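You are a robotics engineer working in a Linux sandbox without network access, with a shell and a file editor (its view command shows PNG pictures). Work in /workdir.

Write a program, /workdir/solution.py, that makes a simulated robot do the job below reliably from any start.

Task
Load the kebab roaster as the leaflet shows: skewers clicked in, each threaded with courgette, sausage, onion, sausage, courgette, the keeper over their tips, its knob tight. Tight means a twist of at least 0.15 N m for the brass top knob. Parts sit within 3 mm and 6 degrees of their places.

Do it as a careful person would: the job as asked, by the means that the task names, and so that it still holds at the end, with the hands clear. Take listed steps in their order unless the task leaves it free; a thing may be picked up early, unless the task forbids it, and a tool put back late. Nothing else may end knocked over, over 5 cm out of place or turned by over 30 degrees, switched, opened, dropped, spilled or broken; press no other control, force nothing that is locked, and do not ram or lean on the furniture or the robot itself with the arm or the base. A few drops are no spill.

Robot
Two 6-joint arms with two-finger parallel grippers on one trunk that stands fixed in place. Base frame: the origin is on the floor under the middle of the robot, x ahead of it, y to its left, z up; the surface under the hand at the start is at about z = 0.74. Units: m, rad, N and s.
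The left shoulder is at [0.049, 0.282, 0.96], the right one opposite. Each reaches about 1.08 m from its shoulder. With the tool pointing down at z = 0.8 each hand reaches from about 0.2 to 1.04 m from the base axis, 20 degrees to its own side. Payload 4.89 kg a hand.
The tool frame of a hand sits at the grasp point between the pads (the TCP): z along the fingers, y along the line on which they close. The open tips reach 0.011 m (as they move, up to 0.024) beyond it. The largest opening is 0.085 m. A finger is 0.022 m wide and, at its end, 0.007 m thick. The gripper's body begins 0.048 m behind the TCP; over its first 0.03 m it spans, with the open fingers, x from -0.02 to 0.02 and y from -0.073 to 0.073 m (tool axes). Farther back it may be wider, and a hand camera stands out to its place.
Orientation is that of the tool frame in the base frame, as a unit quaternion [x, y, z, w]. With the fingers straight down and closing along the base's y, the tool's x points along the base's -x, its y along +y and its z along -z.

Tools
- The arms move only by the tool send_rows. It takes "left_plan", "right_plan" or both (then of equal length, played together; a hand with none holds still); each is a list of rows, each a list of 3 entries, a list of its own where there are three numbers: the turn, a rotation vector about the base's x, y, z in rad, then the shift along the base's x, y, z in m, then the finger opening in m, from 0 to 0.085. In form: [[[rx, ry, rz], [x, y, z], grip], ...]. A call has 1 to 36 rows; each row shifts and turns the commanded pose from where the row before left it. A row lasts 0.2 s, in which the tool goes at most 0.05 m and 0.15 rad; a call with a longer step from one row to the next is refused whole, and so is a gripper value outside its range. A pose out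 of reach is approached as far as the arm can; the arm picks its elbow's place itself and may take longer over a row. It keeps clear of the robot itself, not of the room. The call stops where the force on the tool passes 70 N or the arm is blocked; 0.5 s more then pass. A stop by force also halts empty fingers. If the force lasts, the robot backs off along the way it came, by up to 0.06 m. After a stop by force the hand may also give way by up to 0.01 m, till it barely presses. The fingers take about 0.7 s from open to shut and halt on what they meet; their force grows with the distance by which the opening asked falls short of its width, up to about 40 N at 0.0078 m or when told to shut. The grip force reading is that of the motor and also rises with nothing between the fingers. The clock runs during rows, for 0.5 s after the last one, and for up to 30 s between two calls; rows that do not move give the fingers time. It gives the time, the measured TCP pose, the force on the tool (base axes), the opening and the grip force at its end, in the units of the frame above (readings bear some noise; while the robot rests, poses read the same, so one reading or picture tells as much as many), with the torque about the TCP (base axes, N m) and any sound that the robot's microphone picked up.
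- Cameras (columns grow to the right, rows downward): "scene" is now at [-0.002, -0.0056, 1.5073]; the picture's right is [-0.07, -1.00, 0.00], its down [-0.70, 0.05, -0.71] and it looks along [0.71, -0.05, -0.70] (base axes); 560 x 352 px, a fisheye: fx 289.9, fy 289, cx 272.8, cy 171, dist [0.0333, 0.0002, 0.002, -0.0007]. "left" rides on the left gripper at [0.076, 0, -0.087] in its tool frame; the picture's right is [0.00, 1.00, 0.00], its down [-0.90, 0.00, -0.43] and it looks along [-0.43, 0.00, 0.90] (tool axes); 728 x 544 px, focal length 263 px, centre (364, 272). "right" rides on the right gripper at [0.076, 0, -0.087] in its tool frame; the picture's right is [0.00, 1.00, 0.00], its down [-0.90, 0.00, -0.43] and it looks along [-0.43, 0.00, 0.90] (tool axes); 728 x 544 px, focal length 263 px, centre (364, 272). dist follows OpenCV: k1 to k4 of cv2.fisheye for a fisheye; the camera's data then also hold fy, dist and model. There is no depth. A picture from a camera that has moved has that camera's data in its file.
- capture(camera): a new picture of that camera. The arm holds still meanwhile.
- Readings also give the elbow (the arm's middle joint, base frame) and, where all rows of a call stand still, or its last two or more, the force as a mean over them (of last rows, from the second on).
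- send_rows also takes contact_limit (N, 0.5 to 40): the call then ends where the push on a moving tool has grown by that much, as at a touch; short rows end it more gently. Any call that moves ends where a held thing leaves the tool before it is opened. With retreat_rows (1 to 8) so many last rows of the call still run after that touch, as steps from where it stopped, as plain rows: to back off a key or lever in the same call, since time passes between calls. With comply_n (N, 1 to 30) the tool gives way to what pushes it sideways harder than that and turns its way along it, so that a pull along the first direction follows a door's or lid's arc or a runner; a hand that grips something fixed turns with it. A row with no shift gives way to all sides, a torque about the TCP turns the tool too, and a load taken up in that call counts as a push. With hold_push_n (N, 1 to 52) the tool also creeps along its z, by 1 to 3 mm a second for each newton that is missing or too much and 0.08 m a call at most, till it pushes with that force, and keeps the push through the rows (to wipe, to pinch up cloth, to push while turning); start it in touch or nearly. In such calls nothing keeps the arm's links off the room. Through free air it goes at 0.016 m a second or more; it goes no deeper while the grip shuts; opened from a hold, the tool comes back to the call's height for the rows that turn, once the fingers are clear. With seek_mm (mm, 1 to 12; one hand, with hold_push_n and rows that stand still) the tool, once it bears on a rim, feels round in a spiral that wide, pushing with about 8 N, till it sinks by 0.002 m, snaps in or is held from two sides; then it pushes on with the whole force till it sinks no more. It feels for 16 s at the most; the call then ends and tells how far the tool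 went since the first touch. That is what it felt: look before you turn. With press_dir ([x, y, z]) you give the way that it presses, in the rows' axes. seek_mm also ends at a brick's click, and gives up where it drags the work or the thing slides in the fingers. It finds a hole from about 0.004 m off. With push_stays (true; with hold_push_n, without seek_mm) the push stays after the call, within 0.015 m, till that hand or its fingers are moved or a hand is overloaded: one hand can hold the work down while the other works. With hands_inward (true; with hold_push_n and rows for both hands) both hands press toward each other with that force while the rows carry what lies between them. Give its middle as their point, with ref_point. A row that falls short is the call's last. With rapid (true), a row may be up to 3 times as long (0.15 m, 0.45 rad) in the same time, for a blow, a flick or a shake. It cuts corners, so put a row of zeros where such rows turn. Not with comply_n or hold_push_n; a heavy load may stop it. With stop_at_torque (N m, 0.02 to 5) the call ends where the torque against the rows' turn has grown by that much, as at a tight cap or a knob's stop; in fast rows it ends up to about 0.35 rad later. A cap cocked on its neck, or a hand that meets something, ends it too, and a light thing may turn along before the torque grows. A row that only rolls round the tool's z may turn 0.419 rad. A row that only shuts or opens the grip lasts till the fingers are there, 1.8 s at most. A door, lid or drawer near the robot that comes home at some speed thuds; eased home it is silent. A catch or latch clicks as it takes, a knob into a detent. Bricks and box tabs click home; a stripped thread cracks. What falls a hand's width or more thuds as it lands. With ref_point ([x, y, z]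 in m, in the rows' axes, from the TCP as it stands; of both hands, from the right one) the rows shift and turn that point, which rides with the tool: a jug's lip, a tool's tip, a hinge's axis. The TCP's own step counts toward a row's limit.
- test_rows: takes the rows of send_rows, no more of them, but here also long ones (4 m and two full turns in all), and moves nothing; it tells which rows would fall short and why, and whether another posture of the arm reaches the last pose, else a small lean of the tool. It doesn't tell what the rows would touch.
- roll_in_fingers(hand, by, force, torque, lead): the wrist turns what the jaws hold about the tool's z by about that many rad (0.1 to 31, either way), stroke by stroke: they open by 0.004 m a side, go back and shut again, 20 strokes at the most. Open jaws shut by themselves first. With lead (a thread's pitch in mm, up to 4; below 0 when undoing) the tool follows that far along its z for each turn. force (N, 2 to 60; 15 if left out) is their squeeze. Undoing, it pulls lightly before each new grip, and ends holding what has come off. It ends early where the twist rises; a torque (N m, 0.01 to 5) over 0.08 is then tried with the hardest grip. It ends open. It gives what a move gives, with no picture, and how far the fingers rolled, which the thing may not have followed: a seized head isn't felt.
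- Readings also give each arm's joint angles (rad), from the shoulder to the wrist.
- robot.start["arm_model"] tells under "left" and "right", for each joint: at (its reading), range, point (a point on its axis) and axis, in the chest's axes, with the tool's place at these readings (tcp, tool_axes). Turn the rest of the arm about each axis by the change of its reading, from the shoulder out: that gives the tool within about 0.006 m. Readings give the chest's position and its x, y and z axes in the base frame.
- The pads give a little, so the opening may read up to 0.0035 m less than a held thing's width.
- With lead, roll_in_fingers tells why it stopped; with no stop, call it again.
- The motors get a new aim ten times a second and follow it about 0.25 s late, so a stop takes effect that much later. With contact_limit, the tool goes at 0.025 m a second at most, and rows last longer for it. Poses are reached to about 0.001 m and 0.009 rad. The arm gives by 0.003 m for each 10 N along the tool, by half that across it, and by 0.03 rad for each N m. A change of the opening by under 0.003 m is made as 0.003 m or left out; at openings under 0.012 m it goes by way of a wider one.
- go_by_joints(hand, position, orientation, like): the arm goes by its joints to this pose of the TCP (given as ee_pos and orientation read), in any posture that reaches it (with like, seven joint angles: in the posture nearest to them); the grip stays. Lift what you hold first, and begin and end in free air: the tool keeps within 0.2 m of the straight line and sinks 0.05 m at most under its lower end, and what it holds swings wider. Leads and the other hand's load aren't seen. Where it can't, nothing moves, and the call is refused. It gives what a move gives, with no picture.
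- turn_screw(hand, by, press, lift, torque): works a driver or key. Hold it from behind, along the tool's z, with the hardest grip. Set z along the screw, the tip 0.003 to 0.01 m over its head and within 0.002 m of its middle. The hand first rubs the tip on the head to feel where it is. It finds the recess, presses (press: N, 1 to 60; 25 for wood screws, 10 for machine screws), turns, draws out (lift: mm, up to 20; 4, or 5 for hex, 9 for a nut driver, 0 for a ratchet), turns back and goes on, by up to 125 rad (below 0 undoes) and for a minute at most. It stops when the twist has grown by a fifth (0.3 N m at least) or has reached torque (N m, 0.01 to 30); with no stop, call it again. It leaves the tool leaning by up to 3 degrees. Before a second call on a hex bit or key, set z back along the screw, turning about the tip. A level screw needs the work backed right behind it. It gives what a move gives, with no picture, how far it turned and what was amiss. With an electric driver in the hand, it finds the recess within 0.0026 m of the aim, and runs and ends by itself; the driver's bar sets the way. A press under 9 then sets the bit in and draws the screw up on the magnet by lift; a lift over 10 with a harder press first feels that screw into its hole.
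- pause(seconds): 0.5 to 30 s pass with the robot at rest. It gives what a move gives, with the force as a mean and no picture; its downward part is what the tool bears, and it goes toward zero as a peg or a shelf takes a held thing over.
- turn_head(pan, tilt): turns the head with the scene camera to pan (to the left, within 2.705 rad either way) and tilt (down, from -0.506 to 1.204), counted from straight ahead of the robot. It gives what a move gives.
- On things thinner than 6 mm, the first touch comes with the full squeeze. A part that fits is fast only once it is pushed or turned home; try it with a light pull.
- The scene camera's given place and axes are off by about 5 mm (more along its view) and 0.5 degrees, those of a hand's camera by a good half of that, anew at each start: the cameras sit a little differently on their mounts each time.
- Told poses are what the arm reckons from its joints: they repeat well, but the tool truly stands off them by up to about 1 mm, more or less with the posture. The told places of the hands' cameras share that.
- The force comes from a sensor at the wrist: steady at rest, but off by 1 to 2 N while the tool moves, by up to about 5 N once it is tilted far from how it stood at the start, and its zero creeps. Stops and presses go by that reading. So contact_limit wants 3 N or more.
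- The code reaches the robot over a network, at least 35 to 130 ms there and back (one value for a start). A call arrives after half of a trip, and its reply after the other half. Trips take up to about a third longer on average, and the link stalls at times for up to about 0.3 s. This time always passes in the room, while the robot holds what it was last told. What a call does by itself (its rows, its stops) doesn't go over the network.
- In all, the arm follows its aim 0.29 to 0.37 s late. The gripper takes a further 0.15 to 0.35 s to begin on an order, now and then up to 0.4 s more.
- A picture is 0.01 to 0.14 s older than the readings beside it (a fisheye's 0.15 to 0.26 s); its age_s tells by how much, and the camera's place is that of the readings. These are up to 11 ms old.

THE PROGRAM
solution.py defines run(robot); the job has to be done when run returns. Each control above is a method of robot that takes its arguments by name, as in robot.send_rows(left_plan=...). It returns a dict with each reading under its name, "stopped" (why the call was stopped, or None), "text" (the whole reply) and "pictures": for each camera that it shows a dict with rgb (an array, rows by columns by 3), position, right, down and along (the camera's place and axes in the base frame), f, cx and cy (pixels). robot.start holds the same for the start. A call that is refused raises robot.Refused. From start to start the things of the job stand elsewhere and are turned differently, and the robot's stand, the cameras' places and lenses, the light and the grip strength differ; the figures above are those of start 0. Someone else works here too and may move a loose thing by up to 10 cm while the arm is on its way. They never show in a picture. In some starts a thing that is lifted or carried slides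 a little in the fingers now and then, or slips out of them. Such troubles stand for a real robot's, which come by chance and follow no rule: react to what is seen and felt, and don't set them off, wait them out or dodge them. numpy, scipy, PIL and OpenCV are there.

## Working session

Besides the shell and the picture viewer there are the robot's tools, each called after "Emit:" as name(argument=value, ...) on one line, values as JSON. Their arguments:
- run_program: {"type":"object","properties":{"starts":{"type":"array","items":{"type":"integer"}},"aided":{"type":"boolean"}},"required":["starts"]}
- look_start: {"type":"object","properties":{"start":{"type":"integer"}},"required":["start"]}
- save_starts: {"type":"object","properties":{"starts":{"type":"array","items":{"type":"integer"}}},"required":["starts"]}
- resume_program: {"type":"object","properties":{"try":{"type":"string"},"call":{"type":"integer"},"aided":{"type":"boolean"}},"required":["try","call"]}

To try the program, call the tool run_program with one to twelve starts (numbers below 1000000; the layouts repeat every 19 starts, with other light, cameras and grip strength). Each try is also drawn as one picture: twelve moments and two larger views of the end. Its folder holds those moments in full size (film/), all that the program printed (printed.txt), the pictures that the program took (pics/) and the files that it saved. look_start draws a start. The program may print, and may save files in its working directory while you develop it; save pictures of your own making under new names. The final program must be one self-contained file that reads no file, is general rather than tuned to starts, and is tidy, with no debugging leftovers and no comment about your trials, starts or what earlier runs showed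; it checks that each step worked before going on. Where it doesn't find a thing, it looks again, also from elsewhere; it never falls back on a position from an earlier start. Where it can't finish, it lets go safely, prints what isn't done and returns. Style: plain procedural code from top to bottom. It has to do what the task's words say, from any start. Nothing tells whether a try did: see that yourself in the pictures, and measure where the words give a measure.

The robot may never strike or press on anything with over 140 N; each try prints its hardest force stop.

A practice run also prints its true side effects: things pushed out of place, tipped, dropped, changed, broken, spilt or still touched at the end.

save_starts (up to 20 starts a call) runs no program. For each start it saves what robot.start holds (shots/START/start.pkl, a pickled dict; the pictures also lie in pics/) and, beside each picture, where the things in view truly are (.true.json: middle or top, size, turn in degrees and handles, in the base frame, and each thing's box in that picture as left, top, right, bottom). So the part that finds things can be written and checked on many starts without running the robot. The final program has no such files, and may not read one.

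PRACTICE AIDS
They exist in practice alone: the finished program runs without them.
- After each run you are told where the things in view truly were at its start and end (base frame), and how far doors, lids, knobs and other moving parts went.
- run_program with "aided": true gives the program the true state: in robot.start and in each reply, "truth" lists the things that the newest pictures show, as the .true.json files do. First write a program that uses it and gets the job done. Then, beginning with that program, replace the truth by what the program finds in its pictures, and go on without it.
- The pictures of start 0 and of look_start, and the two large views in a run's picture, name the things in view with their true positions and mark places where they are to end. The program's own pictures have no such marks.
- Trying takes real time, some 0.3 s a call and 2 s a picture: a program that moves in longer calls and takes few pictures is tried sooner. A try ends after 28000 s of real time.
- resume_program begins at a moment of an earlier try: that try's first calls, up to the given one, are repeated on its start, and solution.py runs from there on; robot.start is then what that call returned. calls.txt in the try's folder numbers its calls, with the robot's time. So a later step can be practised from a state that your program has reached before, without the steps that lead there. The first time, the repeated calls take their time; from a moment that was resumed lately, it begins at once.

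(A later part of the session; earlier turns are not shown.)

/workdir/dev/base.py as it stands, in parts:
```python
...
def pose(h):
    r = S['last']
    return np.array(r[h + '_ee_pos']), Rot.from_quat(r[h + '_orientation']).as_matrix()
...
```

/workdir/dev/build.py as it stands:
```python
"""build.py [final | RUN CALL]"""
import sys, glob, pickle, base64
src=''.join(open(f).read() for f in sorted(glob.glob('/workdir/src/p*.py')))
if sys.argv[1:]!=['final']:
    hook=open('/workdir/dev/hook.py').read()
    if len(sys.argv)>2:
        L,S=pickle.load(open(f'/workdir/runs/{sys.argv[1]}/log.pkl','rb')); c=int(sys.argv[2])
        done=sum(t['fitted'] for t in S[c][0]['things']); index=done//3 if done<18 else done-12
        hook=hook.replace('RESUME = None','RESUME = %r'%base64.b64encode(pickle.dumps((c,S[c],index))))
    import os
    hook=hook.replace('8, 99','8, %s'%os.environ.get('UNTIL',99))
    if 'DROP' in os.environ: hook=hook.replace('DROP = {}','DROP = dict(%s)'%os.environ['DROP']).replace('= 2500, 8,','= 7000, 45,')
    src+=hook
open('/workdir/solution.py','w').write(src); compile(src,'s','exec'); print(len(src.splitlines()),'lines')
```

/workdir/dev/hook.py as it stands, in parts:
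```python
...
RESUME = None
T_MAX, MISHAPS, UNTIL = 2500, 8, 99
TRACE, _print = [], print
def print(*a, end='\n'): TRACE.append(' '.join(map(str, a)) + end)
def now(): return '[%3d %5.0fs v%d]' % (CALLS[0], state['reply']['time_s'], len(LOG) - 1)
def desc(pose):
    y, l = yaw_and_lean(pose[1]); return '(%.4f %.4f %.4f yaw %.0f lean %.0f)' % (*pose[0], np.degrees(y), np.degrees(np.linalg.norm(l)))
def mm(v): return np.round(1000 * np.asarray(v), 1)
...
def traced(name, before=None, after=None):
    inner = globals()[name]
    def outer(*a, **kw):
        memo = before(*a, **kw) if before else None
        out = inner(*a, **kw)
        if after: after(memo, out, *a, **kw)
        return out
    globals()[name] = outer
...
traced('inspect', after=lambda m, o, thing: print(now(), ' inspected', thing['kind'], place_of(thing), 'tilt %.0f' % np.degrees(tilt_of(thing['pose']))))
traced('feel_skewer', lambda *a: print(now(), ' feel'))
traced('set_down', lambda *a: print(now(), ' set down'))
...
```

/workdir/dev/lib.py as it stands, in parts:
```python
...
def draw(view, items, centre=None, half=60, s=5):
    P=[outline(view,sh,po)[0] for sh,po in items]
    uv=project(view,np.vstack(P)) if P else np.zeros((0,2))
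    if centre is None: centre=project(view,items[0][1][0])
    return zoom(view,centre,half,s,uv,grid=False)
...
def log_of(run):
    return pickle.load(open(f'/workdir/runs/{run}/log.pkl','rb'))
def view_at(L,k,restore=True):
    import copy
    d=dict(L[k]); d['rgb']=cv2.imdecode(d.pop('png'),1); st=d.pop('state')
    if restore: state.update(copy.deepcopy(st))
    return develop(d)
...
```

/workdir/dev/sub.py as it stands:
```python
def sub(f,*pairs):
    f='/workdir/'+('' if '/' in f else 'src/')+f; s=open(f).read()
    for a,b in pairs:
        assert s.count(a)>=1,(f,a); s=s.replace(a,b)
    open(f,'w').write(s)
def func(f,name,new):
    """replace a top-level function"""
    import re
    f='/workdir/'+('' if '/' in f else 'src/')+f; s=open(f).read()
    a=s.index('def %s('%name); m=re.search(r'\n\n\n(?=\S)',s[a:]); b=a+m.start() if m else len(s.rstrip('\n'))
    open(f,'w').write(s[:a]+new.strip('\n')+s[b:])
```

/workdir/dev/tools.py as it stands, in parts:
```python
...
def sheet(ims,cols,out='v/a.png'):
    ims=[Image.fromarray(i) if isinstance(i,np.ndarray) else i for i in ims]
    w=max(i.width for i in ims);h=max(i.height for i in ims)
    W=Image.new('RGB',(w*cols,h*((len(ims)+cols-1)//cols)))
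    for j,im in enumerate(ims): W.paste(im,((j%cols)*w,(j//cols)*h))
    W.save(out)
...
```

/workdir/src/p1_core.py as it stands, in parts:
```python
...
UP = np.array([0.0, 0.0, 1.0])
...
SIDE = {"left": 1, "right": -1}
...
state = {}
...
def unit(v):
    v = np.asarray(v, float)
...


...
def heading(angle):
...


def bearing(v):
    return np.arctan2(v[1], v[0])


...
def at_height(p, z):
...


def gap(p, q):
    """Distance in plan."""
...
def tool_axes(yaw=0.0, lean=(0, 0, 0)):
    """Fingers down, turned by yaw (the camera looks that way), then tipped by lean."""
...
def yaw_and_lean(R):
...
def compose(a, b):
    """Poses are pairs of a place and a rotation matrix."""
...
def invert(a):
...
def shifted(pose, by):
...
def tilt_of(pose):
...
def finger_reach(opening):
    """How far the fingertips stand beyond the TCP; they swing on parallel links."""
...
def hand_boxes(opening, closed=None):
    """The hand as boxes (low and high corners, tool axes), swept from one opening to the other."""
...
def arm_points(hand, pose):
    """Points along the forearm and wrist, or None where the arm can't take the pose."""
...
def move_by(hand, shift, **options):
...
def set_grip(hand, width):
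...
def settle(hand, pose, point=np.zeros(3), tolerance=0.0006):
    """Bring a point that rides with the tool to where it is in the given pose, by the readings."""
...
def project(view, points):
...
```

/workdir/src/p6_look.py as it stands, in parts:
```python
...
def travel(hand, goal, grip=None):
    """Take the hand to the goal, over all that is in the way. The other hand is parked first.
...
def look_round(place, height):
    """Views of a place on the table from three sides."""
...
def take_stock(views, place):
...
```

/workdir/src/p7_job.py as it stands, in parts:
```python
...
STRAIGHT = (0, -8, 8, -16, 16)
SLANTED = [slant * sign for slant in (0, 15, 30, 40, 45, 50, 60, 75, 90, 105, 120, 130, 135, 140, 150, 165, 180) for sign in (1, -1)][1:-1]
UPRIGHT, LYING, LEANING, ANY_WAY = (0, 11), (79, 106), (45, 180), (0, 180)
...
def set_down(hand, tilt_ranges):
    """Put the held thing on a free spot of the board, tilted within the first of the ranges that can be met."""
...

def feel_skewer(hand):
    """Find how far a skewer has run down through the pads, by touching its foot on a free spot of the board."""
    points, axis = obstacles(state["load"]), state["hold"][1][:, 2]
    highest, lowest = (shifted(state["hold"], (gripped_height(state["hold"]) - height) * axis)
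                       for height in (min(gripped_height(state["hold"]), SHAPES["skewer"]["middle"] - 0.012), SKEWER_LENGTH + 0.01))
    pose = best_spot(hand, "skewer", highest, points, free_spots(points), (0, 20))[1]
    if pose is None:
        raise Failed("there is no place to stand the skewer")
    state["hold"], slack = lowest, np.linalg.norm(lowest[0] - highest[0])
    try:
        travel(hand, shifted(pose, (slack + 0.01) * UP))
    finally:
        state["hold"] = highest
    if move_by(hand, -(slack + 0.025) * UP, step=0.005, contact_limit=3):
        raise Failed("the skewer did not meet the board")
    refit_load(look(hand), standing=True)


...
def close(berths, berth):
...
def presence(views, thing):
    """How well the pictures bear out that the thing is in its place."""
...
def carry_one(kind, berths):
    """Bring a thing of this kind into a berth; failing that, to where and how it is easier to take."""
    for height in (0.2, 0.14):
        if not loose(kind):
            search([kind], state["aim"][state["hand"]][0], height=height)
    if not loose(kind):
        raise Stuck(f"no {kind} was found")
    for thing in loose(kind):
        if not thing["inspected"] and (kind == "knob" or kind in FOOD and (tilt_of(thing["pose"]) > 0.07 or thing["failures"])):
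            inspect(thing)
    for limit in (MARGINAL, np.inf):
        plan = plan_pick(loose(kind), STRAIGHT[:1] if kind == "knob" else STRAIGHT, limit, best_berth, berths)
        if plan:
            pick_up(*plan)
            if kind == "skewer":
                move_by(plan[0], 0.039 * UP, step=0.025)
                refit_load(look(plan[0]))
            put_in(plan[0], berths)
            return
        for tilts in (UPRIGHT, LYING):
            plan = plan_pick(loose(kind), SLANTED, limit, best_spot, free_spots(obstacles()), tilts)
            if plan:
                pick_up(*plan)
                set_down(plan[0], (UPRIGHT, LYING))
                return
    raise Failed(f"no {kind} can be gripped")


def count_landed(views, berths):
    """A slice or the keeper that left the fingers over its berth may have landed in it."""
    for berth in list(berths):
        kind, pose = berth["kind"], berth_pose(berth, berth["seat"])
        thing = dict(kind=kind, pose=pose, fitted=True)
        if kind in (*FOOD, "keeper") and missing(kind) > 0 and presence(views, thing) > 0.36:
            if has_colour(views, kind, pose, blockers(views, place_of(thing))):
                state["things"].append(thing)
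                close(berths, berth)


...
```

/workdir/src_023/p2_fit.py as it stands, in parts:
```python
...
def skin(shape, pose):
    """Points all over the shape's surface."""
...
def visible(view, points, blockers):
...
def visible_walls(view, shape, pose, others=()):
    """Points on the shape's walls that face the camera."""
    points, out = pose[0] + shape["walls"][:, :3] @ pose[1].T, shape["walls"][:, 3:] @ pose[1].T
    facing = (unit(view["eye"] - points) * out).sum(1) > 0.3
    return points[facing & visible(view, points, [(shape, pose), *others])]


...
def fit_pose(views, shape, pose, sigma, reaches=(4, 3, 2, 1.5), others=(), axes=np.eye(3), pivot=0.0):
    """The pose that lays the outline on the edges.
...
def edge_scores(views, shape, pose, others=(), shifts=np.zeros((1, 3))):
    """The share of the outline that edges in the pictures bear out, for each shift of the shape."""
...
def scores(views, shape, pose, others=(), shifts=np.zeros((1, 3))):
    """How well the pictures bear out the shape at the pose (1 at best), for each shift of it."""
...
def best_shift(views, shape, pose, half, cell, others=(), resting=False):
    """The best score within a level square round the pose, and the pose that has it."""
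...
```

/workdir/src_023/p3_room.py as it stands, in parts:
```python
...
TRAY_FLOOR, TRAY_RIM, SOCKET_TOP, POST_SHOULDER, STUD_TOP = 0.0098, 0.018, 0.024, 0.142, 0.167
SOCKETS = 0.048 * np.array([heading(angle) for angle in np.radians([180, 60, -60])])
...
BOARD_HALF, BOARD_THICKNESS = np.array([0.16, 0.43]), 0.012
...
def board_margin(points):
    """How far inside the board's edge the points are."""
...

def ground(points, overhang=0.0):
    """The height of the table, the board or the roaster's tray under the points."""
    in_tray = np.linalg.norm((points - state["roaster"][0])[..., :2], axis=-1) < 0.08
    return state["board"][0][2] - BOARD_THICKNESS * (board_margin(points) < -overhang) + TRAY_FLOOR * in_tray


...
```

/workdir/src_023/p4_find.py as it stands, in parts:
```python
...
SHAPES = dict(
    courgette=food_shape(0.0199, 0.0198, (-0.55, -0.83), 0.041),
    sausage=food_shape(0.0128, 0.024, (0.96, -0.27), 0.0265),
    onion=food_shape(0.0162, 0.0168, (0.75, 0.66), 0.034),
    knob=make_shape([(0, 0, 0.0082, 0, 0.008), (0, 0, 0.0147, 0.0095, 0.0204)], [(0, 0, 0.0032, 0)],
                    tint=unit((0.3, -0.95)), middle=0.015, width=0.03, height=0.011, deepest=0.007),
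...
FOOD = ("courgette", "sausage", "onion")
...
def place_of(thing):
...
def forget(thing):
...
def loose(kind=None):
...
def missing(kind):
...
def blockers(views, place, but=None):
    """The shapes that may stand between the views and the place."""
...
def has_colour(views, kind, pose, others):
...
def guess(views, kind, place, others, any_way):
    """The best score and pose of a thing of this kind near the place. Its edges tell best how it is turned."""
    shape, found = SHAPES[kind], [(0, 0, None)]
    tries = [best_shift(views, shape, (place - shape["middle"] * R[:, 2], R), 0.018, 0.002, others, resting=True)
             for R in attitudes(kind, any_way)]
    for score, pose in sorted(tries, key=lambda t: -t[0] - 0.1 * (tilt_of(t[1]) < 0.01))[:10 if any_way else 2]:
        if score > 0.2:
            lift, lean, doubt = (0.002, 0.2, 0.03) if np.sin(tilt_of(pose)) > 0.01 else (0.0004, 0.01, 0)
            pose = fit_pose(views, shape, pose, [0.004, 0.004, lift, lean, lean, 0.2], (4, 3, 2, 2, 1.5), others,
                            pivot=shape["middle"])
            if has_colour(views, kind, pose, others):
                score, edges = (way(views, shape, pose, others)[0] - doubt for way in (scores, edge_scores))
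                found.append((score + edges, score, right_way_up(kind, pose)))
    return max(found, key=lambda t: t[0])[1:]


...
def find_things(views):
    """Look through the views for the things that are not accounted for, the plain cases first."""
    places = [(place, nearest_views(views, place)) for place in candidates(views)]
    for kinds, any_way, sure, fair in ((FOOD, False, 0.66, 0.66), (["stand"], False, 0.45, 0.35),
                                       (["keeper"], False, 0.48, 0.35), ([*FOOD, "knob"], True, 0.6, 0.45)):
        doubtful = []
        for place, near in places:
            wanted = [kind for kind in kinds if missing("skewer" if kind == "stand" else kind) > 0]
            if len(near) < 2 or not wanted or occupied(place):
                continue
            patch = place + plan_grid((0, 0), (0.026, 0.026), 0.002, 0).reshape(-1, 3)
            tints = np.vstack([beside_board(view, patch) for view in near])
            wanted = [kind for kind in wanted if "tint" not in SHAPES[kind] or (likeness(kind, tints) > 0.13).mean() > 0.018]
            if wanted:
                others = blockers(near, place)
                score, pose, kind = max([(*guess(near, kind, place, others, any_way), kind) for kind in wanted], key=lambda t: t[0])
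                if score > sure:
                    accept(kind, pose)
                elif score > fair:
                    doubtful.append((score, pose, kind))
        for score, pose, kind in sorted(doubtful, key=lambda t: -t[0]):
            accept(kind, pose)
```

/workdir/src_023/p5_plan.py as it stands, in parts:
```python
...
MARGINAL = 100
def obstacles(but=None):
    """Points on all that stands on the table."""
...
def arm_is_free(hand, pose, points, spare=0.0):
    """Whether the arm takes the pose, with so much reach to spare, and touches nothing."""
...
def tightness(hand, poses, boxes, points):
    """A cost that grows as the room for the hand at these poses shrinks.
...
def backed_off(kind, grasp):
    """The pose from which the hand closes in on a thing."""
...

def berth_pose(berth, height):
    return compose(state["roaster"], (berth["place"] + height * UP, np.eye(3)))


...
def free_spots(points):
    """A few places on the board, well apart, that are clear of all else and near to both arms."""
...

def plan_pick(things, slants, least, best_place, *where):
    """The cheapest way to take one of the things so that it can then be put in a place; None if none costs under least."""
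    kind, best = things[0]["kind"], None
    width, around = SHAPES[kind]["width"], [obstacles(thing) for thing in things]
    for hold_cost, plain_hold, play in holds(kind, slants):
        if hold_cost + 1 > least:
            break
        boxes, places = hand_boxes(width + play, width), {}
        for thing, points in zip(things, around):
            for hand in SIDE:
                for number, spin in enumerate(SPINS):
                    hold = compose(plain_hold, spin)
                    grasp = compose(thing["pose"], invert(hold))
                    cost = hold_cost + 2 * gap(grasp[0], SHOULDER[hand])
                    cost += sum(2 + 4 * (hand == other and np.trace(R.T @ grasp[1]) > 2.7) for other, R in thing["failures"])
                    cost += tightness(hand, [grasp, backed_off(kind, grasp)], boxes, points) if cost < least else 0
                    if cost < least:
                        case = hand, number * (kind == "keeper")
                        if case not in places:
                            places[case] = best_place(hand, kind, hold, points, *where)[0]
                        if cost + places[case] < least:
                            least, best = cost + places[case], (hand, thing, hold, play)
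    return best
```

View /workdir/v/a.png

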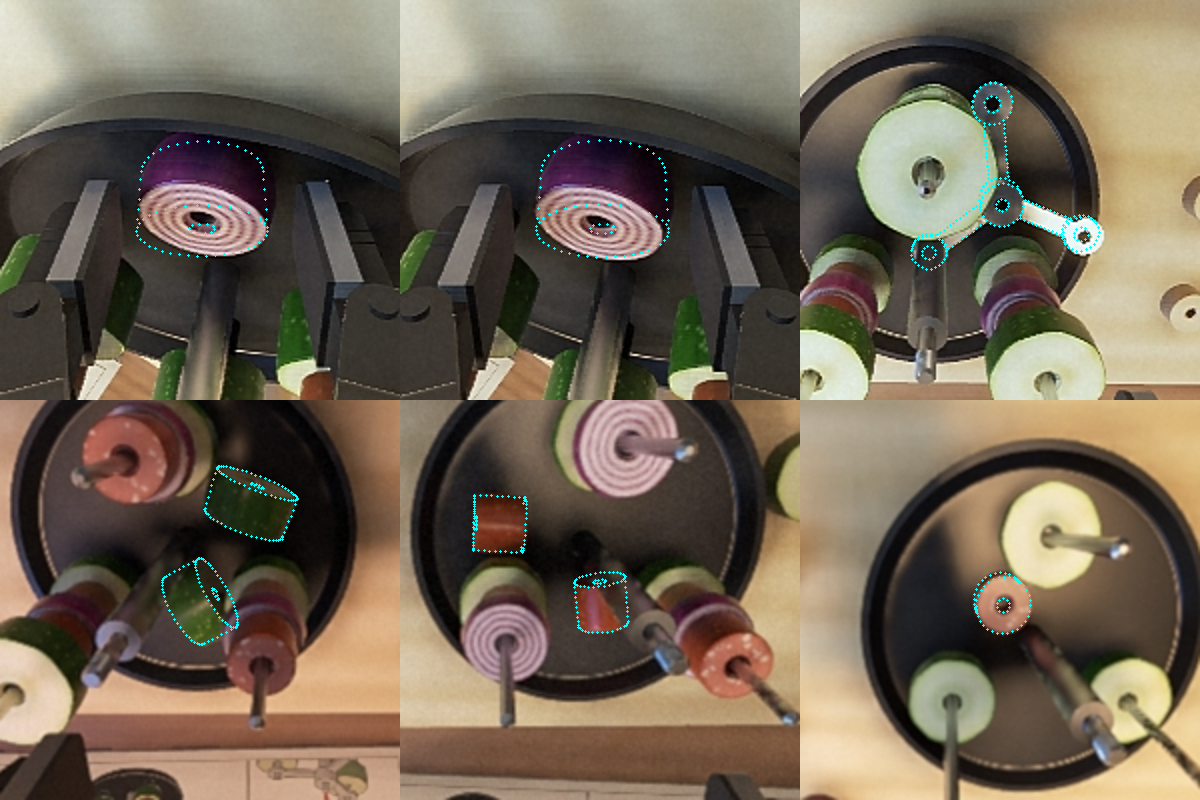

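```bash
cd /workdir && cat > dev/t.py <<'EOF'
import sys; sys.path.insert(0,'dev')
from lib import *
L,S=log_of('029_start107'); view_at(L,111); V=[view_at(L,k,False) for k in (108,109,110)]
t=loose('onion')[0]; place=place_of(t); o=blockers(V,place,t); sh=SHAPES['onion']
s,q=best_shift(V,sh,(place-sh['middle']*UP,np.eye(3)),0.018,0.002,o,resting=True); print(s,q[0]-state['roaster'][0])
q=fit_pose(V,sh,q,[0.004,0.004,0.0004,0.01,0.01,0.2],(4,3,2,2,1.5),o,pivot=sh['middle']); print(q[0]-state['roaster'][0],scores(V,sh,q,o),edge_scores(V,sh,q,o),has_colour(V,'onion',q,o),[len(visible_walls(v,sh,q,o)) for v in V],[v['eye']-place for v in V])
s,p=guess(V,'onion',place,o,True)
sheet([draw(v,[(sh,x)],project(v,place),35,4) for x in (p,q) for v in V],3)
EOF
python3 dev/t.py
```

```text
0.3813780714796087 [-0.0257 -0.05    0.0098]
[-0.0262 -0.0507  0.0091] [0.4093] [0.8187] False [0, 0, 0] [array([-0.0038,  0.08  ,  0.2416]), array([-0.0785,  0.0023,  0.2611]), array([-0.0065, -0.0775,  0.2414])]
```

```bash
cd /workdir && cat > dev/ed.py <<'EOF'
import sys; sys.path.insert(0,'dev')
from sub import *
sub('p2_fit.py',
('''    facing = (unit(view["eye"] - points) * out).sum(1) > 0.3
    return points[facing & visible(view, points, [(shape, pose), *others])]
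''','''    facing = (unit(view["eye"] - points) * out).sum(1)
    return points[(facing > np.clip(0.7 * facing.max(), 0.17, 0.3)) & visible(view, points, [(shape, pose), *others])]
'''))
sub('p3_room.py',
('''def ground(points, overhang=0.0):
    """The height of the table, the board or the roaster's tray under the points."""
    in_tray = np.linalg.norm((points - state["roaster"][0])[..., :2], axis=-1) < 0.08
    return state["board"][0][2] - BOARD_THICKNESS * (board_margin(points) < -overhang) + TRAY_FLOOR * in_tray
''','''def in_tray(points):
    return np.linalg.norm((points - state["roaster"][0])[..., :2], axis=-1) < 0.08


def ground(points, overhang=0.0):
    """The height of the table, the board or the roaster's tray under the points."""
    return state["board"][0][2] - BOARD_THICKNESS * (board_margin(points) < -overhang) + TRAY_FLOOR * in_tray(points)
'''))
sub('p4_find.py',
('''            lift, lean, doubt = (0.002, 0.2, 0.03) if np.sin(tilt_of(pose)) > 0.01 else (0.0004, 0.01, 0)
''','''            askew = np.sin(tilt_of(pose)) > 0.01 or any_way and kind == "keeper"
            lift, lean, doubt = (0.002, 0.2, 0.03) if askew else (0.0004, 0.01, 0)
'''),
('([*FOOD, "knob"], True, 0.6, 0.45)):','([*FOOD, "knob"], True, 0.6, 0.45),\n                                       (["keeper"], True, 0.45, 0.35)):'))
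sub('p5_plan.py',
('''                    cost += tightness(hand, [grasp, backed_off(kind, grasp)], boxes, points) if cost < least else 0
''','''                    cost += tightness(hand, way_out(kind, grasp), boxes, points) if cost < least else 0
'''),
('''def berth_pose(''','''def way_out(kind, grasp):
    """The poses that have to be free for a grasp. In the tray, threaded slices may overhang the hand."""
    lifts = (0.02, 0.1) if in_tray(grasp[0]) else ()
    return [grasp, *[shifted(grasp, lift * UP) for lift in lifts], backed_off(kind, grasp)]


def berth_pose('''))
s=open('src/p5_plan.py').read()
s+='''

def plan_rake(thing):
    """A hand, a pose with its shut fingertips on top of a thing in the tray, and a stroke to the nearest gap's mouth."""
    place, points, boxes = place_of(thing), obstacles(thing), hand_boxes(0.002)
    top = at_height(place, skin(SHAPES[thing["kind"]], thing["pose"])[:, 2].max())
    mouths = state["roaster"][0] - 0.07 * unit(SOCKETS) @ state["roaster"][1].T
    stroke = at_height(min(mouths, key=lambda mouth: gap(mouth, place)) - place, 0)
    stroke -= SHAPES[thing["kind"]]["width"] / 4 * unit(stroke)
    best = np.inf, None
    for lean, way, yaw in product(np.radians(range(15, 56, 10)), *[np.radians(range(-180, 180, 15))] * 2):
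        R = tool_axes(yaw, lean * heading(way))
        corners = np.array(list(product((-0.011, 0.011), (-0.008, 0.008), [finger_reach(0.002)]))) @ R.T
        lowest = corners[corners[:, 2] < corners[:, 2].min() + 0.002].mean(0)
        poses = [(top - lowest + shift, R) for shift in (0, stroke / 2, stroke, 0.03 * UP, 0.1 * UP)]
        for hand in SIDE:
            best = min(best, (tightness(hand, poses, boxes, points), (hand, poses[0], stroke)), key=lambda option: option[0])
    return best[1]
'''
open('src/p5_plan.py','w').write(s)
sub('p7_job.py',
('''        if kind in (*FOOD, "keeper") and missing(kind) > 0 and presence(views, thing) > 0.36:
            if has_colour(views, kind, pose, blockers(views, place_of(thing))):
                state["things"].append(thing)
                close(berths, berth)
''','''        if kind in (*FOOD, "keeper") and missing(kind) > 0 and presence(views, thing) > 0.4:
            state["things"].append(thing)
            close(berths, berth)
'''),
('''        kind, pose = berth["kind"], berth_pose(berth, berth["seat"])
        thing = dict(kind=kind, pose=pose, fitted=True)
''','''        kind = berth["kind"]
        thing = dict(kind=kind, pose=berth_pose(berth, berth["seat"]), fitted=True)
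'''))
EOF
python3 dev/ed.py; cat > dev/t.py <<'EOF'
import sys; sys.path.insert(0,'dev')
from lib import *
L,S=log_of('029_start107'); view_at(L,111); V=[view_at(L,k,False) for k in (108,109,110)]
t=loose('onion')[0]; place=place_of(t); o=blockers(V,place,t)
s,p=guess(V,'onion',place,o,True); print(s,np.degrees(tilt_of(p)))
def D(pose):
    y,l=yaw_and_lean(pose[1]); return 'yaw %.0f lean %.0f'%(np.degrees(y),np.degrees(np.linalg.norm(l)))
for run,k in (('029_start107',96),('029_start107',246),('029_start104',162),('029_start104',175),('029_start111',124),('029_start111',157),('029_start110',73),('029_start110',119)):
    L,S=log_of(run); view_at(L,k); state['load']=None
    for t in [t for t in loose() if in_tray(place_of(t))]:
        d=place_of(t)-state['roaster'][0]; t0=time.time()
        st=plan_pick([t],STRAIGHT,np.inf,lambda *a:(0,)); sl=plan_pick([t],SLANTED,np.inf,best_spot,free_spots(obstacles()),UPRIGHT) or plan_pick([t],SLANTED,np.inf,best_spot,free_spots(obstacles()),LYING); t1=time.time(); r=plan_rake(t)
        print(run,t['kind'],'r %.3f at %.0f'%(np.hypot(*d[:2]),np.degrees(bearing(d))),'tilt %.0f'%np.degrees(tilt_of(t['pose'])),'fitted',sum(t['fitted'] for t in state['things'])-3,'|',[p and (p[0],D(compose(t['pose'],invert(p[2])))) for p in (st,sl)],'rake',r and (r[0],D(r[1])),'%.0f %.0f s'%(t1-t0,time.time()-t1))
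EOF
python3 dev/t.py
```

```text
Still running in the background as job /tmp/bash_jobs.1000/5161c13ea853 (pid 8525).
```

```bash
cat /tmp/bash_jobs.1000/5161c13ea853/stdout /tmp/bash_jobs.1000/5161c13ea853/stderr
```

```text
0.7041862388859934 0.09597690233650254
029_start107 onion r 0.058 at -117 tilt 9 fitted 7 | [('left', 'yaw 60 lean 13'), ('left', 'yaw 60 lean 12')] rake ('left', 'yaw 75 lean 25') 29 21 s
029_start107 keeper r 0.037 at 106 tilt 1 fitted 15 | [None, None] rake ('left', 'yaw -60 lean 45') 21 27 s
029_start104 courgette r 0.030 at 16 tilt 89 fitted 12 | [None, None] rake None 54 21 s
029_start104 courgette r 0.029 at 14 tilt 91 fitted 13 | [None, None] rake None 58 23 s
029_start104 courgette r 0.041 at 122 tilt 89 fitted 13 | [None, None] rake ('left', 'yaw 30 lean 45') 27 25 s
029_start111 sausage r 0.045 at -105 tilt 89 fitted 9 | [None, None] rake ('left', 'yaw -45 lean 55') 30 27 s
029_start111 sausage r 0.045 at -105 tilt 88 fitted 10 | [None, None] rake ('left', 'yaw -45 lean 55') 30 25 s
029_start111 sausage r 0.030 at 18 tilt 90 fitted 10 | [None, None] rake None 17 25 s
029_start110 sausage r 0.025 at -138 tilt 0 fitted 3 | [None, None] rake ('left', 'yaw 60 lean 55') 102 21 s
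029_start110 sausage r 0.025 at -137 tilt 0 fitted 5 | [None, None] rake ('left', 'yaw 60 lean 55') 108 22 s
029_start110 sausage r 0.064 at -120 tilt 0 fitted 5 | [('right', 'yaw 60 lean 8'), ('right', 'yaw 60 lean 30')] rake ('left', 'yaw 45 lean 25') 63 20 s
```

```bash
cd /workdir && cat > dev/t.py <<'EOF'
import sys; sys.path.insert(0,'dev')
from lib import *
for run,k in (('029_start111',157),('029_start104',162)):
    L,S=log_of(run); view_at(L,k); state['load']=None
    t=[t for t in loose() if in_tray(place_of(t)) and place_of(t)[0]>state['roaster'][0][0]][0]
    place, points, boxes = place_of(t), obstacles(t), hand_boxes(0.002)
    top = at_height(place, skin(SHAPES[t["kind"]], t["pose"])[:, 2].max()); print(state['roaster'][0],t['pose'][1][:,2])
    for lean in (15,25,35,45,55):
        res=[]
        for way,yaw in product(range(60,121,5),range(-40,41,5)):
            R=tool_axes(np.radians(yaw),np.radians(lean)*heading(np.radians(way)))
            corners = np.array(list(product((-0.011, 0.011), (-0.008, 0.008), [finger_reach(0.002)]))) @ R.T
            lowest = corners[corners[:, 2] < corners[:, 2].min() + 0.002].mean(0)
            pose=(top-lowest,R); loc=(points-pose[0])@R
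            depth=np.maximum(boxes[:, :1] - loc, loc - boxes[:, 1:]).max(2).min(1)
            res.append((depth.min(),way,yaw,depth.argmin(),[arm_is_free(h,pose,points) for h in SIDE],[arm_points(h,pose) is not None for h in SIDE],[arm_is_free(h,shifted(pose,[0.035,0,0]),points) for h in SIDE]))
        print(lean,max(res))
EOF
python3 dev/t.py
```

```text
[0.6304 0.0295 0.7513] [0.9886 0.1504 0.005 ]
15 (np.float64(-0.005491337702431903), 120, -40, np.int64(11), [np.True_, np.True_], [True, True], [np.True_, np.True_])
25 (np.float64(-0.007440428305441477), 105, -40, np.int64(12), [np.True_, np.True_], [True, True], [np.True_, np.True_])
35 (np.float64(-0.003465559513756322), 90, -15, np.int64(9), [np.True_, np.True_], [True, True], [np.True_, np.True_])
45 (np.float64(0.0006286991414977648), 90, -15, np.int64(9), [np.True_, False], [True, False], [False, False])
55 (np.float64(0.0032249981325035634), 95, -5, np.int64(9), [False, False], [False, False], [False, False])
[ 0.7305 -0.0703  0.7516] [ 0.4691 -0.883   0.014 ]
15 (np.float64(-0.004142380048565639), 120, -40, np.int64(9), [np.True_, np.True_], [True, True], [np.True_, np.True_])
25 (np.float64(-0.005764567844486031), 110, -40, np.int64(9), [False, np.True_], [False, True], [False, False])
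35 (np.float64(-0.001477679019094633), 95, -15, np.int64(9), [False, False], [False, False], [False, False])
45 (np.float64(0.0026721961215649265), 90, -15, np.int64(12), [False, False], [False, False], [False, False])
55 (np.float64(0.005818783566216457), 90, -10, np.int64(7), [False, False], [False, False], [False, False])
```

```bash
cd /workdir && cat > dev/ed.py <<'EOF'
import sys; sys.path.insert(0,'dev')
from sub import *
func('p5_plan.py','plan_rake','''def plan_rake(thing):
    """A hand, a pose with its shut fingertips on top of a thing in the tray, and the stroke out to the nearest gap."""
    shape, place, points, boxes = SHAPES[thing["kind"]], place_of(thing), obstacles(thing), hand_boxes(0.002)
    top = at_height(place, skin(shape, thing["pose"])[:, 2].max())
    gaps = state["roaster"][0] - (0.072 - shape["width"] / 4) * unit(SOCKETS) @ state["roaster"][1].T
    stroke = at_height(min(gaps, key=lambda mouth: gap(mouth, place)) - place, 0)
    if thing["kind"] == "skewer" or gap(place + stroke, state["roaster"][0]) < gap(place, state["roaster"][0]) + 0.006:
        return None
    best, round_about = (np.inf, None), np.radians(range(-180, 180, 15))
    for lean, way, yaw in product(np.radians([15, 25, 35, 45, 54]), round_about, round_about):
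        R = tool_axes(yaw, lean * heading(way))
        corners = np.array(list(product((-0.011, 0.011), (-0.008, 0.008), [finger_reach(0.002)]))) @ R.T
        lowest = corners[corners[:, 2] < corners[:, 2].min() + 0.002].mean(0)
        poses = [(top - lowest + shift, R) for shift in (0, stroke / 2, stroke, 0.03 * UP, 0.1 * UP)]
        for hand in SIDE:
            best = min(best, (tightness(hand, poses, boxes, points), (hand, poses[0], stroke)), key=lambda option: option[0])
    return best[1]
''')
sub('p7_job.py',
('''def feel_skewer(hand):''','''def rake(thing, hand, pose, stroke):
    """Draw a thing out from between the skewers, with the shut fingertips pressed lightly on its top."""
    set_grip(hand, 0)
    travel(hand, shifted(pose, 0.03 * UP))
    settle(hand, shifted(pose, 0.01 * UP))
    if not move_by(hand, -0.016 * UP, step=0.002, contact_limit=3):
        move_by(hand, -0.001 * UP)
        move_by(hand, stroke, step=0.004, contact_limit=8)
    move_by(hand, 0.03 * UP, step=0.01)
    forget(thing)
    take_stock(look_round(pose[0], 0.2), pose[0])


def feel_skewer(hand):'''),
('''    for thing in loose(kind):
        if not thing["inspected"]''','''    # What has fallen into the tray goes first, before more slices wall it in.
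    fallen = [thing for thing in loose(kind) if in_tray(place_of(thing))][:1]
    things = fallen or loose(kind)
    for thing in things:
        if not thing["inspected"]'''),
('plan_pick(loose(kind), ','plan_pick(things, '),
('''                set_down(plan[0], (UPRIGHT, LYING))
                return
''','''                set_down(plan[0], (UPRIGHT, LYING))
                return
        plan = plan_rake(*fallen) if fallen and limit == MARGINAL else None
        if plan:
            rake(*fallen, *plan)
            return
'''))
sub('dev/hook.py',("traced('feel_skewer',","traced('rake', lambda thing, hand, pose, stroke: print(now(), ' rake', hand, desc(pose), mm(stroke), place_of(thing)))\ntraced('feel_skewer',"))
EOF
python3 dev/ed.py; grep -A3 "DROPPED" runs/029_start107/trace.txt | tail -3 | cut -c1-100; grep "CARRY keeper" runs/029_start107/trace.txt | head -3;  grep "CARRY" runs/029_start110/trace.txt | grep "^\[24"; grep "CARRY" runs/029_start111/trace.txt | grep "^\[46";  grep "CARRY" runs/029_start104/trace.txt | grep "^\[65"; UNTIL=9 python3 dev/build.py 029_start110 242
```

```text
Trying again: the hand was stopped on its way.
[872  1913s v241] RECOVER
[879  1926s v244]   found [('keeper', [0.72, 0.116, 0.771], 1)] missing {}
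[862  1887s v239] CARRY keeper 1 cpu 595
[879  1926s v244] CARRY keeper 1 cpu 597
[885  1961s v247] CARRY keeper 1 cpu 622
[242   501s v71] CARRY sausage 3 cpu 97
[465   963s v123] CARRY sausage 3 cpu 239
[651  1331s v173] CARRY courgette 2 cpu 339
1720 lines
```

Emit:
resume_program(try="029_start110", call=242)

```text
start 110: the program ran to its end; ended at 760 s after 95 calls; force stops 0; side effects: none; picture: runs/030_start110/film.png
truly, at the start (base frame, m): courgette round middle [0.603, 0.307, 0.762], turned 151.0 degrees; courgette round middle [0.526, 0.209, 0.762], turned -79.0 degrees; courgette round middle [0.465, 0.119, 0.758], turned 104.0 degrees; sausage chunk middle [0.542, -0.21, 0.764], turned -37.0 degrees; sausage chunk middle [0.459, -0.209, 0.757], turned -88.0 degrees; sausage chunk middle [0.811, -0.318, 0.757], turned -168.0 degrees; red onion round middle [0.794, -0.194, 0.76], turned -106.0 degrees; red onion round middle [0.652, 0.17, 0.76], turned -46.0 degrees; red onion round middle [0.535, -0.001, 0.76], turned 51.0 degrees; sausage chunk middle [0.647, -0.206, 0.764], turned -71.0 degrees; sausage chunk middle [0.67, -0.408, 0.764], turned -28.0 degrees; sausage chunk middle [0.477, -0.516, 0.757], turned -19.0 degrees; courgette round middle [0.697, 0.353, 0.762], turned 48.0 degrees; courgette round middle [0.601, 0.098, 0.762], turned -118.0 degrees; courgette round middle [0.756, 0.152, 0.762], turned -86.0 degrees; three-armed keeper middle [0.747, 0.259, 0.759], turned -179.0 degrees
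truly, at the end (base frame, m): courgette round middle [0.704, -0.027, 0.789], turned -180.0 degrees; courgette round middle [0.641, 0.064, 0.769], turned 75.0 degrees; courgette round middle [0.465, 0.119, 0.758], turned 104.0 degrees; sausage chunk middle [0.704, -0.111, 0.811], turned -134.0 degrees; sausage chunk middle [0.459, -0.208, 0.757], turned -88.0 degrees; sausage chunk middle [0.811, -0.318, 0.757], turned -168.0 degrees; red onion round middle [0.794, -0.194, 0.76], turned -106.0 degrees; red onion round middle [0.652, 0.17, 0.76], turned -46.0 degrees; red onion round middle [0.535, -0.001, 0.76], turned 51.0 degrees; sausage chunk middle [0.633, -0.07, 0.811], turned -106.0 degrees; sausage chunk middle [0.704, -0.029, 0.811], turned -132.0 degrees; sausage chunk middle [0.477, -0.516, 0.757], turned -19.0 degrees; courgette round middle [0.704, -0.111, 0.789], turned 152.0 degrees; courgette round middle [0.631, -0.069, 0.789], turned -86.0 degrees; courgette round middle [0.756, 0.152, 0.762], turned -86.0 degrees; three-armed keeper middle [0.747, 0.259, 0.759], turned -179.0 degrees
Stopped: far enough. Not done: onion, sausage, courgette, keeper, knob.
[337   760s v17] END cpu 281
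```

```bash
cd /workdir && python3 dev/tr.py 030_start110 242 300 | cut -c1-165 | head -30; python3 dev/build.py 029_start107 879
```

```text
[242 501s v-1] CARRY sausage 3 cpu 1
[242 501s v-1] rake left (0.6567 -0.0988 0.8093 yaw 60 lean 54) [-13.6 -39.7 0. ] [ 0.6616 -0.087 0.773 ]
 [249] send_rows {'contact_limit': 3} row 8: CONTACT [] z 0.8070 F [1.3, -0.6, 1.9]
[260 572s v2] found [('sausage', [0.656, -0.101, 0.773], 0)] missing {}
[260 572s v2] CARRY sausage 3 cpu 133
[260 572s v2] rake left (0.6572 -0.1068 0.8115 yaw 60 lean 35) [ -8. -25.6 0. ] [ 0.6561 -0.1011 0.7727]
 [268] send_rows {'contact_limit': 3} row 8: CONTACT [] z 0.8096 F [0.4, -0.5, 1.3]
[279 641s v5] found [('sausage', [0.654, -0.116, 0.773], 0)] missing {}
[279 641s v5] CARRY sausage 3 cpu 254
[279 641s v5] pick right (0.6504 -0.1217 0.7964 yaw 60 lean 16) tilt 0 play 0.011
[288 664s v7] held open 0.0250 grip 8.9 F [-1.2 -0.6 0.3]
[291 668s v8] load edge 0.55 slid [ 0.1 -0.4 0.1] turned [ 1.2 1.4 -1.3] | roaster 0.78 [-0.1 0. ]
[295 676s v8] lowered (0.7048 -0.1186 0.8552 yaw 89 lean 17) foot 0.0672 F [-1.5 -0.6 0.3]
[299 680s v9] in place sausage True 0.66
[299 680s v9] CARRY sausage 2 cpu 262
[299 680s v9] pick right (0.6709 -0.4085 0.7785 yaw 0 lean 0) tilt 0 play 0.02
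1720 lines
```

Emit:
resume_program(try="029_start107", call=879)

```text
start 107: the program ran to its end; ended at 2503 s after 145 calls; force stops 0; side effects: none; picture: runs/031_start107/film.png
truly, at the start (base frame, m): courgette round middle [0.544, 0.314, 0.762], turned -14.0 degrees; courgette round middle [0.575, 0.102, 0.762], turned 177.0 degrees; courgette round middle [0.535, 0.239, 0.762], turned 20.0 degrees; sausage chunk middle [0.734, -0.124, 0.764], turned -1.0 degrees; sausage chunk middle [0.689, -0.134, 0.764], turned 16.0 degrees; sausage chunk middle [0.752, -0.244, 0.764], turned 32.0 degrees; red onion round middle [0.512, -0.004, 0.755], turned 68.0 degrees; red onion round middle [0.596, -0.004, 0.76], turned -139.0 degrees; red onion round middle [0.623, 0.322, 0.76], turned -155.0 degrees; sausage chunk middle [0.649, -0.332, 0.764], turned -104.0 degrees; sausage chunk middle [0.665, -0.051, 0.764], turned -75.0 degrees; sausage chunk middle [0.566, -0.136, 0.764], turned -25.0 degrees; courgette round middle [0.858, 0.338, 0.757], turned -111.0 degrees; courgette round middle [0.752, 0.474, 0.762], turned 119.0 degrees; courgette round middle [0.669, 0.225, 0.762], turned 78.0 degrees; three-armed keeper middle [0.749, 0.371, 0.759], turned 104.0 degrees
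truly, at the end (base frame, m): courgette round middle [0.756, 0.123, 0.789], turned -32.0 degrees; courgette round middle [0.755, 0.039, 0.874], turned 178.0 degrees; courgette round middle [0.682, 0.08, 0.874], turned -140.0 degrees; sausage chunk middle [0.755, 0.038, 0.852], turned 77.0 degrees; sausage chunk middle [0.756, 0.121, 0.852], turned 77.0 degrees; sausage chunk middle [0.683, 0.081, 0.852], turned 76.0 degrees; red onion round middle [0.754, 0.039, 0.831], turned 167.0 degrees; red onion round middle [0.684, 0.08, 0.831], turned -163.0 degrees; red onion round middle [0.756, 0.121, 0.831], turned -147.0 degrees; sausage chunk middle [0.684, 0.08, 0.811], turned -109.0 degrees; sausage chunk middle [0.755, 0.123, 0.811], turned -179.0 degrees; sausage chunk middle [0.756, 0.038, 0.811], turned -57.0 degrees; courgette round middle [0.755, 0.123, 0.874], turned 178.0 degrees; courgette round middle [0.684, 0.08, 0.789], turned 178.0 degrees; courgette round middle [0.756, 0.04, 0.789], turned 143.0 degrees; three-armed keeper middle [0.705, 0.12, 0.771], turned -75.0 degrees
dev limit
[1025  2503s v26] END cpu 501
```

```bash
cd /workdir && python3 dev/tr.py 031_start107 879 1030 | cut -c1-150 | grep -v CARRY | head -30; cat > dev/t.py <<'EOF'
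import sys; sys.path.insert(0,'dev')
from lib import *
L,S=log_of('031_start107'); view_at(L,len(L)-1); ims=[]
t=loose('keeper')[0]
for k in (len(L)-3,len(L)-2,len(L)-1):
    v=view_at(L,k,False); ims.append(draw(v,[(SHAPES['keeper'],t['pose'])],project(v,place_of(t)),70,3))
sheet(ims,3)
EOF
python3 dev/t.py
```

```text
[879 1926s v-1] rake left (0.7132 0.1222 0.8025 yaw -60 lean 45) [-22.8 21.6 0. ] [0.7199 0.1159 0.7712]
 [885] send_rows {'contact_limit': 3} row 7: CONTACT [] z 0.8028 F [-0.2, 1.6, 0.5]
[895 1983s v2] found [('keeper', [0.717, 0.119, 0.771], 2)] missing {}
[895 1983s v2] rake left (0.7108 0.1253 0.8029 yaw -60 lean 45) [-20.4 18.5 0. ] [0.7175 0.119 0.7714]
 [900] send_rows {'contact_limit': 3} row 8: CONTACT [] z 0.8029 F [-0.3, 0.6, 0.9]
[910 2043s v5] found [('keeper', [0.717, 0.12, 0.771], 2)] missing {}
[910 2043s v5] rake left (0.7105 0.1259 0.8029 yaw -60 lean 45) [-20.2 18. 0. ] [0.7173 0.1196 0.7715]
 [917] send_rows {'contact_limit': 3} row 7: CONTACT [] z 0.8028 F [-1.5, 1.5, 0.4]
 [919] send_rows {'contact_limit': 8} row 3: CONTACT [] z 0.8033 F [-3.4, 1.8, 3.7]
[927 2104s v8] found [('keeper', [0.717, 0.12, 0.771], 2)] missing {}
[927 2104s v8] rake left (0.7124 0.1322 0.8013 yaw -75 lean 54) [-20.2 17.1 0. ] [0.7172 0.1205 0.7715]
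 [933] send_rows {'contact_limit': 3} row 7: CONTACT [] z 0.8016 F [-1.8, 0.1, 1.3]
[943 2165s v11] found [('keeper', [0.717, 0.121, 0.771], 2)] missing {}
[943 2165s v11] rake left (0.7122 0.1329 0.8013 yaw -75 lean 54) [-20. 16.4 0. ] [0.7171 0.1211 0.7714]
 [950] send_rows {'contact_limit': 3} row 7: CONTACT [] z 0.8018 F [-1.9, 1.6, 0.9]
[960 2227s v14] found [('keeper', [0.717, 0.121, 0.771], 2)] missing {}
[960 2227s v14] rake left (0.7121 0.1330 0.8012 yaw -75 lean 54) [-19.9 16.3 0. ] [0.717 0.1212 0.7714]
 [965] send_rows {'contact_limit': 3} row 7: CONTACT [] z 0.8018 F [-1.5, 0.7, 0.1]
[975 2288s v17] found [('keeper', [0.717, 0.122, 0.771], 2)] missing {}
[975 2288s v17] rake left (0.7122 0.1335 0.8013 yaw -75 lean 54) [-20. 15.8 0. ] [0.717 0.1218 0.7714]
 [980] send_rows {'contact_limit': 3} row 7: CONTACT [] z 0.8020 F [-2.3, 0.0, 0.5]
[990 2348s v20] found [('keeper', [0.717, 0.122, 0.771], 2)] missing {}
[990 2348s v20] rake left (0.7119 0.1339 0.8013 yaw -75 lean 54) [-19.7 15.4 0. ] [0.7168 0.1221 0.7714]
 [996] send_rows {'contact_limit': 3} row 7: CONTACT [] z 0.8019 F [-2.1, 0.6, 1.0]
[1006 2409s v23] found [('keeper', [0.717, 0.123, 0.771], 1)] missing {}
[1006 2409s v23] rake left (0.7119 0.1343 0.8012 yaw -75 lean 54) [-19.7 15. 0. ] [0.7168 0.1225 0.7714]
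 [1013] send_rows {'contact_limit': 3} row 6: CONTACT [] z 0.8018 F [-1.2, 0.4, 0.4]
[1023 2471s v26] found [('keeper', [0.717, 0.123, 0.771], 2)] missing {}
[1023 2471s v26] rake left (0.7117 0.1346 0.8013 yaw -75 lean 54) [-19.5 14.7 0. ] [0.7166 0.1228 0.7714]
dev limitTraceback (most recent call last):
  File "/workdir/dev/t.py", line 4, in <module>
    t=loose('keeper')[0]
      ~~~~~~~~~~~~~~~^^^
IndexError: list index out of range
```

```bash
cd /workdir && cat > dev/ed.py <<'EOF'
import sys; sys.path.insert(0,'dev')
from sub import *
func('p5_plan.py','plan_rake','''def plan_rake(thing):
    """A hand, a pose and a stroke that draw a thing in the tray out to the nearest gap between the skewers.

    The shut fingertips hook behind the thing where there is room for that, and else bear on its top.
    """
    shape, place, foot = SHAPES[thing["kind"]], place_of(thing), state["roaster"][0]
    points, boxes = obstacles(thing), hand_boxes(0.002)
    top = at_height(place, skin(shape, thing["pose"])[:, 2].max())
    mouths = foot - (0.072 - shape["width"] / 4) * unit(SOCKETS) @ state["roaster"][1].T
    stroke = at_height(min(mouths, key=lambda mouth: gap(mouth, place)) - place, 0)
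    if thing["kind"] == "skewer" or gap(place + stroke, foot) < gap(place, foot) + 0.006:
        return None
    tip = np.array(list(product((-0.011, 0.011), (-0.008, 0.008), [finger_reach(0.002)])))
    best = np.inf, None
    for behind_middle, sunk in ((shape["width"] / 2 + 0.003, 0.004), (shape["width"] / 4, 0.001), (0, 0)):
        back = behind_middle * unit(stroke)
        for lean, way, yaw in product(*map(np.radians, ([15, 25, 35, 45, 54], range(50, 131, 10), range(-135, 136, 15)))):
            R = tool_axes(yaw, lean * heading(bearing(stroke) + way))
            corners = tip @ R.T
            start = top - back - sunk * UP - corners[corners[:, 2] < corners[:, 2].min() + 0.002].mean(0)
            poses = [(start + shift, R) for shift in (0, stroke / 2, stroke, 0.03 * UP, 0.1 * UP)]
            for hand in SIDE:
                option = tightness(hand, poses, boxes, points), (hand, poses[0], stroke + back / 2)
                best = min(best, option, key=lambda option: option[0])
        if best[0] < MARGINAL:
            break
    return best[1]
''')
func('p7_job.py','rake','''def rake(thing, hand, pose, stroke):
    """Draw a thing out from between the skewers with the shut fingertips, and look where it has got to."""
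    set_grip(hand, 0)
    travel(hand, shifted(pose, 0.03 * UP))
    settle(hand, shifted(pose, 0.012 * UP))
    if not move_by(hand, -0.016 * UP, step=0.002, contact_limit=3):
        move_by(hand, -0.0015 * UP)
    move_by(hand, stroke, step=0.004, contact_limit=8)
    move_by(hand, 0.03 * UP, step=0.01)
    forget(thing)
    take_stock(look_round(pose[0], 0.2), pose[0])
''')
EOF
python3 dev/ed.py; sed -i 's/^T_MAX, MISHAPS, UNTIL = 2500, 8, 99/T_MAX, MISHAPS, UNTIL = 2800, 8, 99/' dev/hook.py; sed -i "s/= 2500, 8,/= 2800, 8,/" dev/build.py; python3 dev/build.py 029_start107 879
```

```text
1730 lines
```

Emit:
resume_program(try="029_start107", call=879)

```text
start 107: the program ran to its end; ended at 2801 s after 245 calls; force stops 0; side effects: none; picture: runs/032_start107/film.png
truly, at the start (base frame, m): courgette round middle [0.544, 0.314, 0.762], turned -14.0 degrees; courgette round middle [0.575, 0.102, 0.762], turned 177.0 degrees; courgette round middle [0.535, 0.239, 0.762], turned 20.0 degrees; sausage chunk middle [0.734, -0.124, 0.764], turned -1.0 degrees; sausage chunk middle [0.689, -0.134, 0.764], turned 16.0 degrees; sausage chunk middle [0.752, -0.244, 0.764], turned 32.0 degrees; red onion round middle [0.512, -0.004, 0.755], turned 68.0 degrees; red onion round middle [0.596, -0.004, 0.76], turned -139.0 degrees; red onion round middle [0.623, 0.322, 0.76], turned -155.0 degrees; sausage chunk middle [0.649, -0.332, 0.764], turned -104.0 degrees; sausage chunk middle [0.665, -0.051, 0.764], turned -75.0 degrees; sausage chunk middle [0.566, -0.136, 0.764], turned -25.0 degrees; courgette round middle [0.858, 0.338, 0.757], turned -111.0 degrees; courgette round middle [0.752, 0.474, 0.762], turned 119.0 degrees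; courgette round middle [0.669, 0.225, 0.762], turned 78.0 degrees; three-armed keeper middle [0.749, 0.371, 0.759], turned 104.0 degrees
truly, at the end (base frame, m): courgette round middle [0.756, 0.121, 0.789], turned -35.0 degrees; courgette round middle [0.755, 0.039, 0.874], turned 178.0 degrees; courgette round middle [0.682, 0.08, 0.874], turned -140.0 degrees; sausage chunk middle [0.755, 0.038, 0.852], turned 77.0 degrees; sausage chunk middle [0.756, 0.122, 0.852], turned 75.0 degrees; sausage chunk middle [0.683, 0.081, 0.852], turned 76.0 degrees; red onion round middle [0.754, 0.039, 0.831], turned 167.0 degrees; red onion round middle [0.683, 0.08, 0.831], turned -163.0 degrees; red onion round middle [0.755, 0.121, 0.831], turned -149.0 degrees; sausage chunk middle [0.684, 0.08, 0.811], turned -109.0 degrees; sausage chunk middle [0.755, 0.121, 0.811], turned 179.0 degrees; sausage chunk middle [0.756, 0.038, 0.811], turned -57.0 degrees; courgette round middle [0.755, 0.123, 0.874], turned 176.0 degrees; courgette round middle [0.684, 0.08, 0.789], turned 178.0 degrees; courgette round middle [0.756, 0.04, 0.789], turned 143.0 degrees; three-armed keeper middle [0.699, 0.123, 0.771], turned -61.0 degrees
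Trying again: the keeper is not where it was.
Trying again: the keeper is not between the fingers.
Trying again: the keeper is not between the fingers.
Trying again: the keeper is not where it was.
Trying again: the keeper is not between the fingers.
Trying again: the keeper is not where it was.
Trying again: the keeper is not between the fingers.
dev limit
[1125  2800s v59] END cpu 571
```

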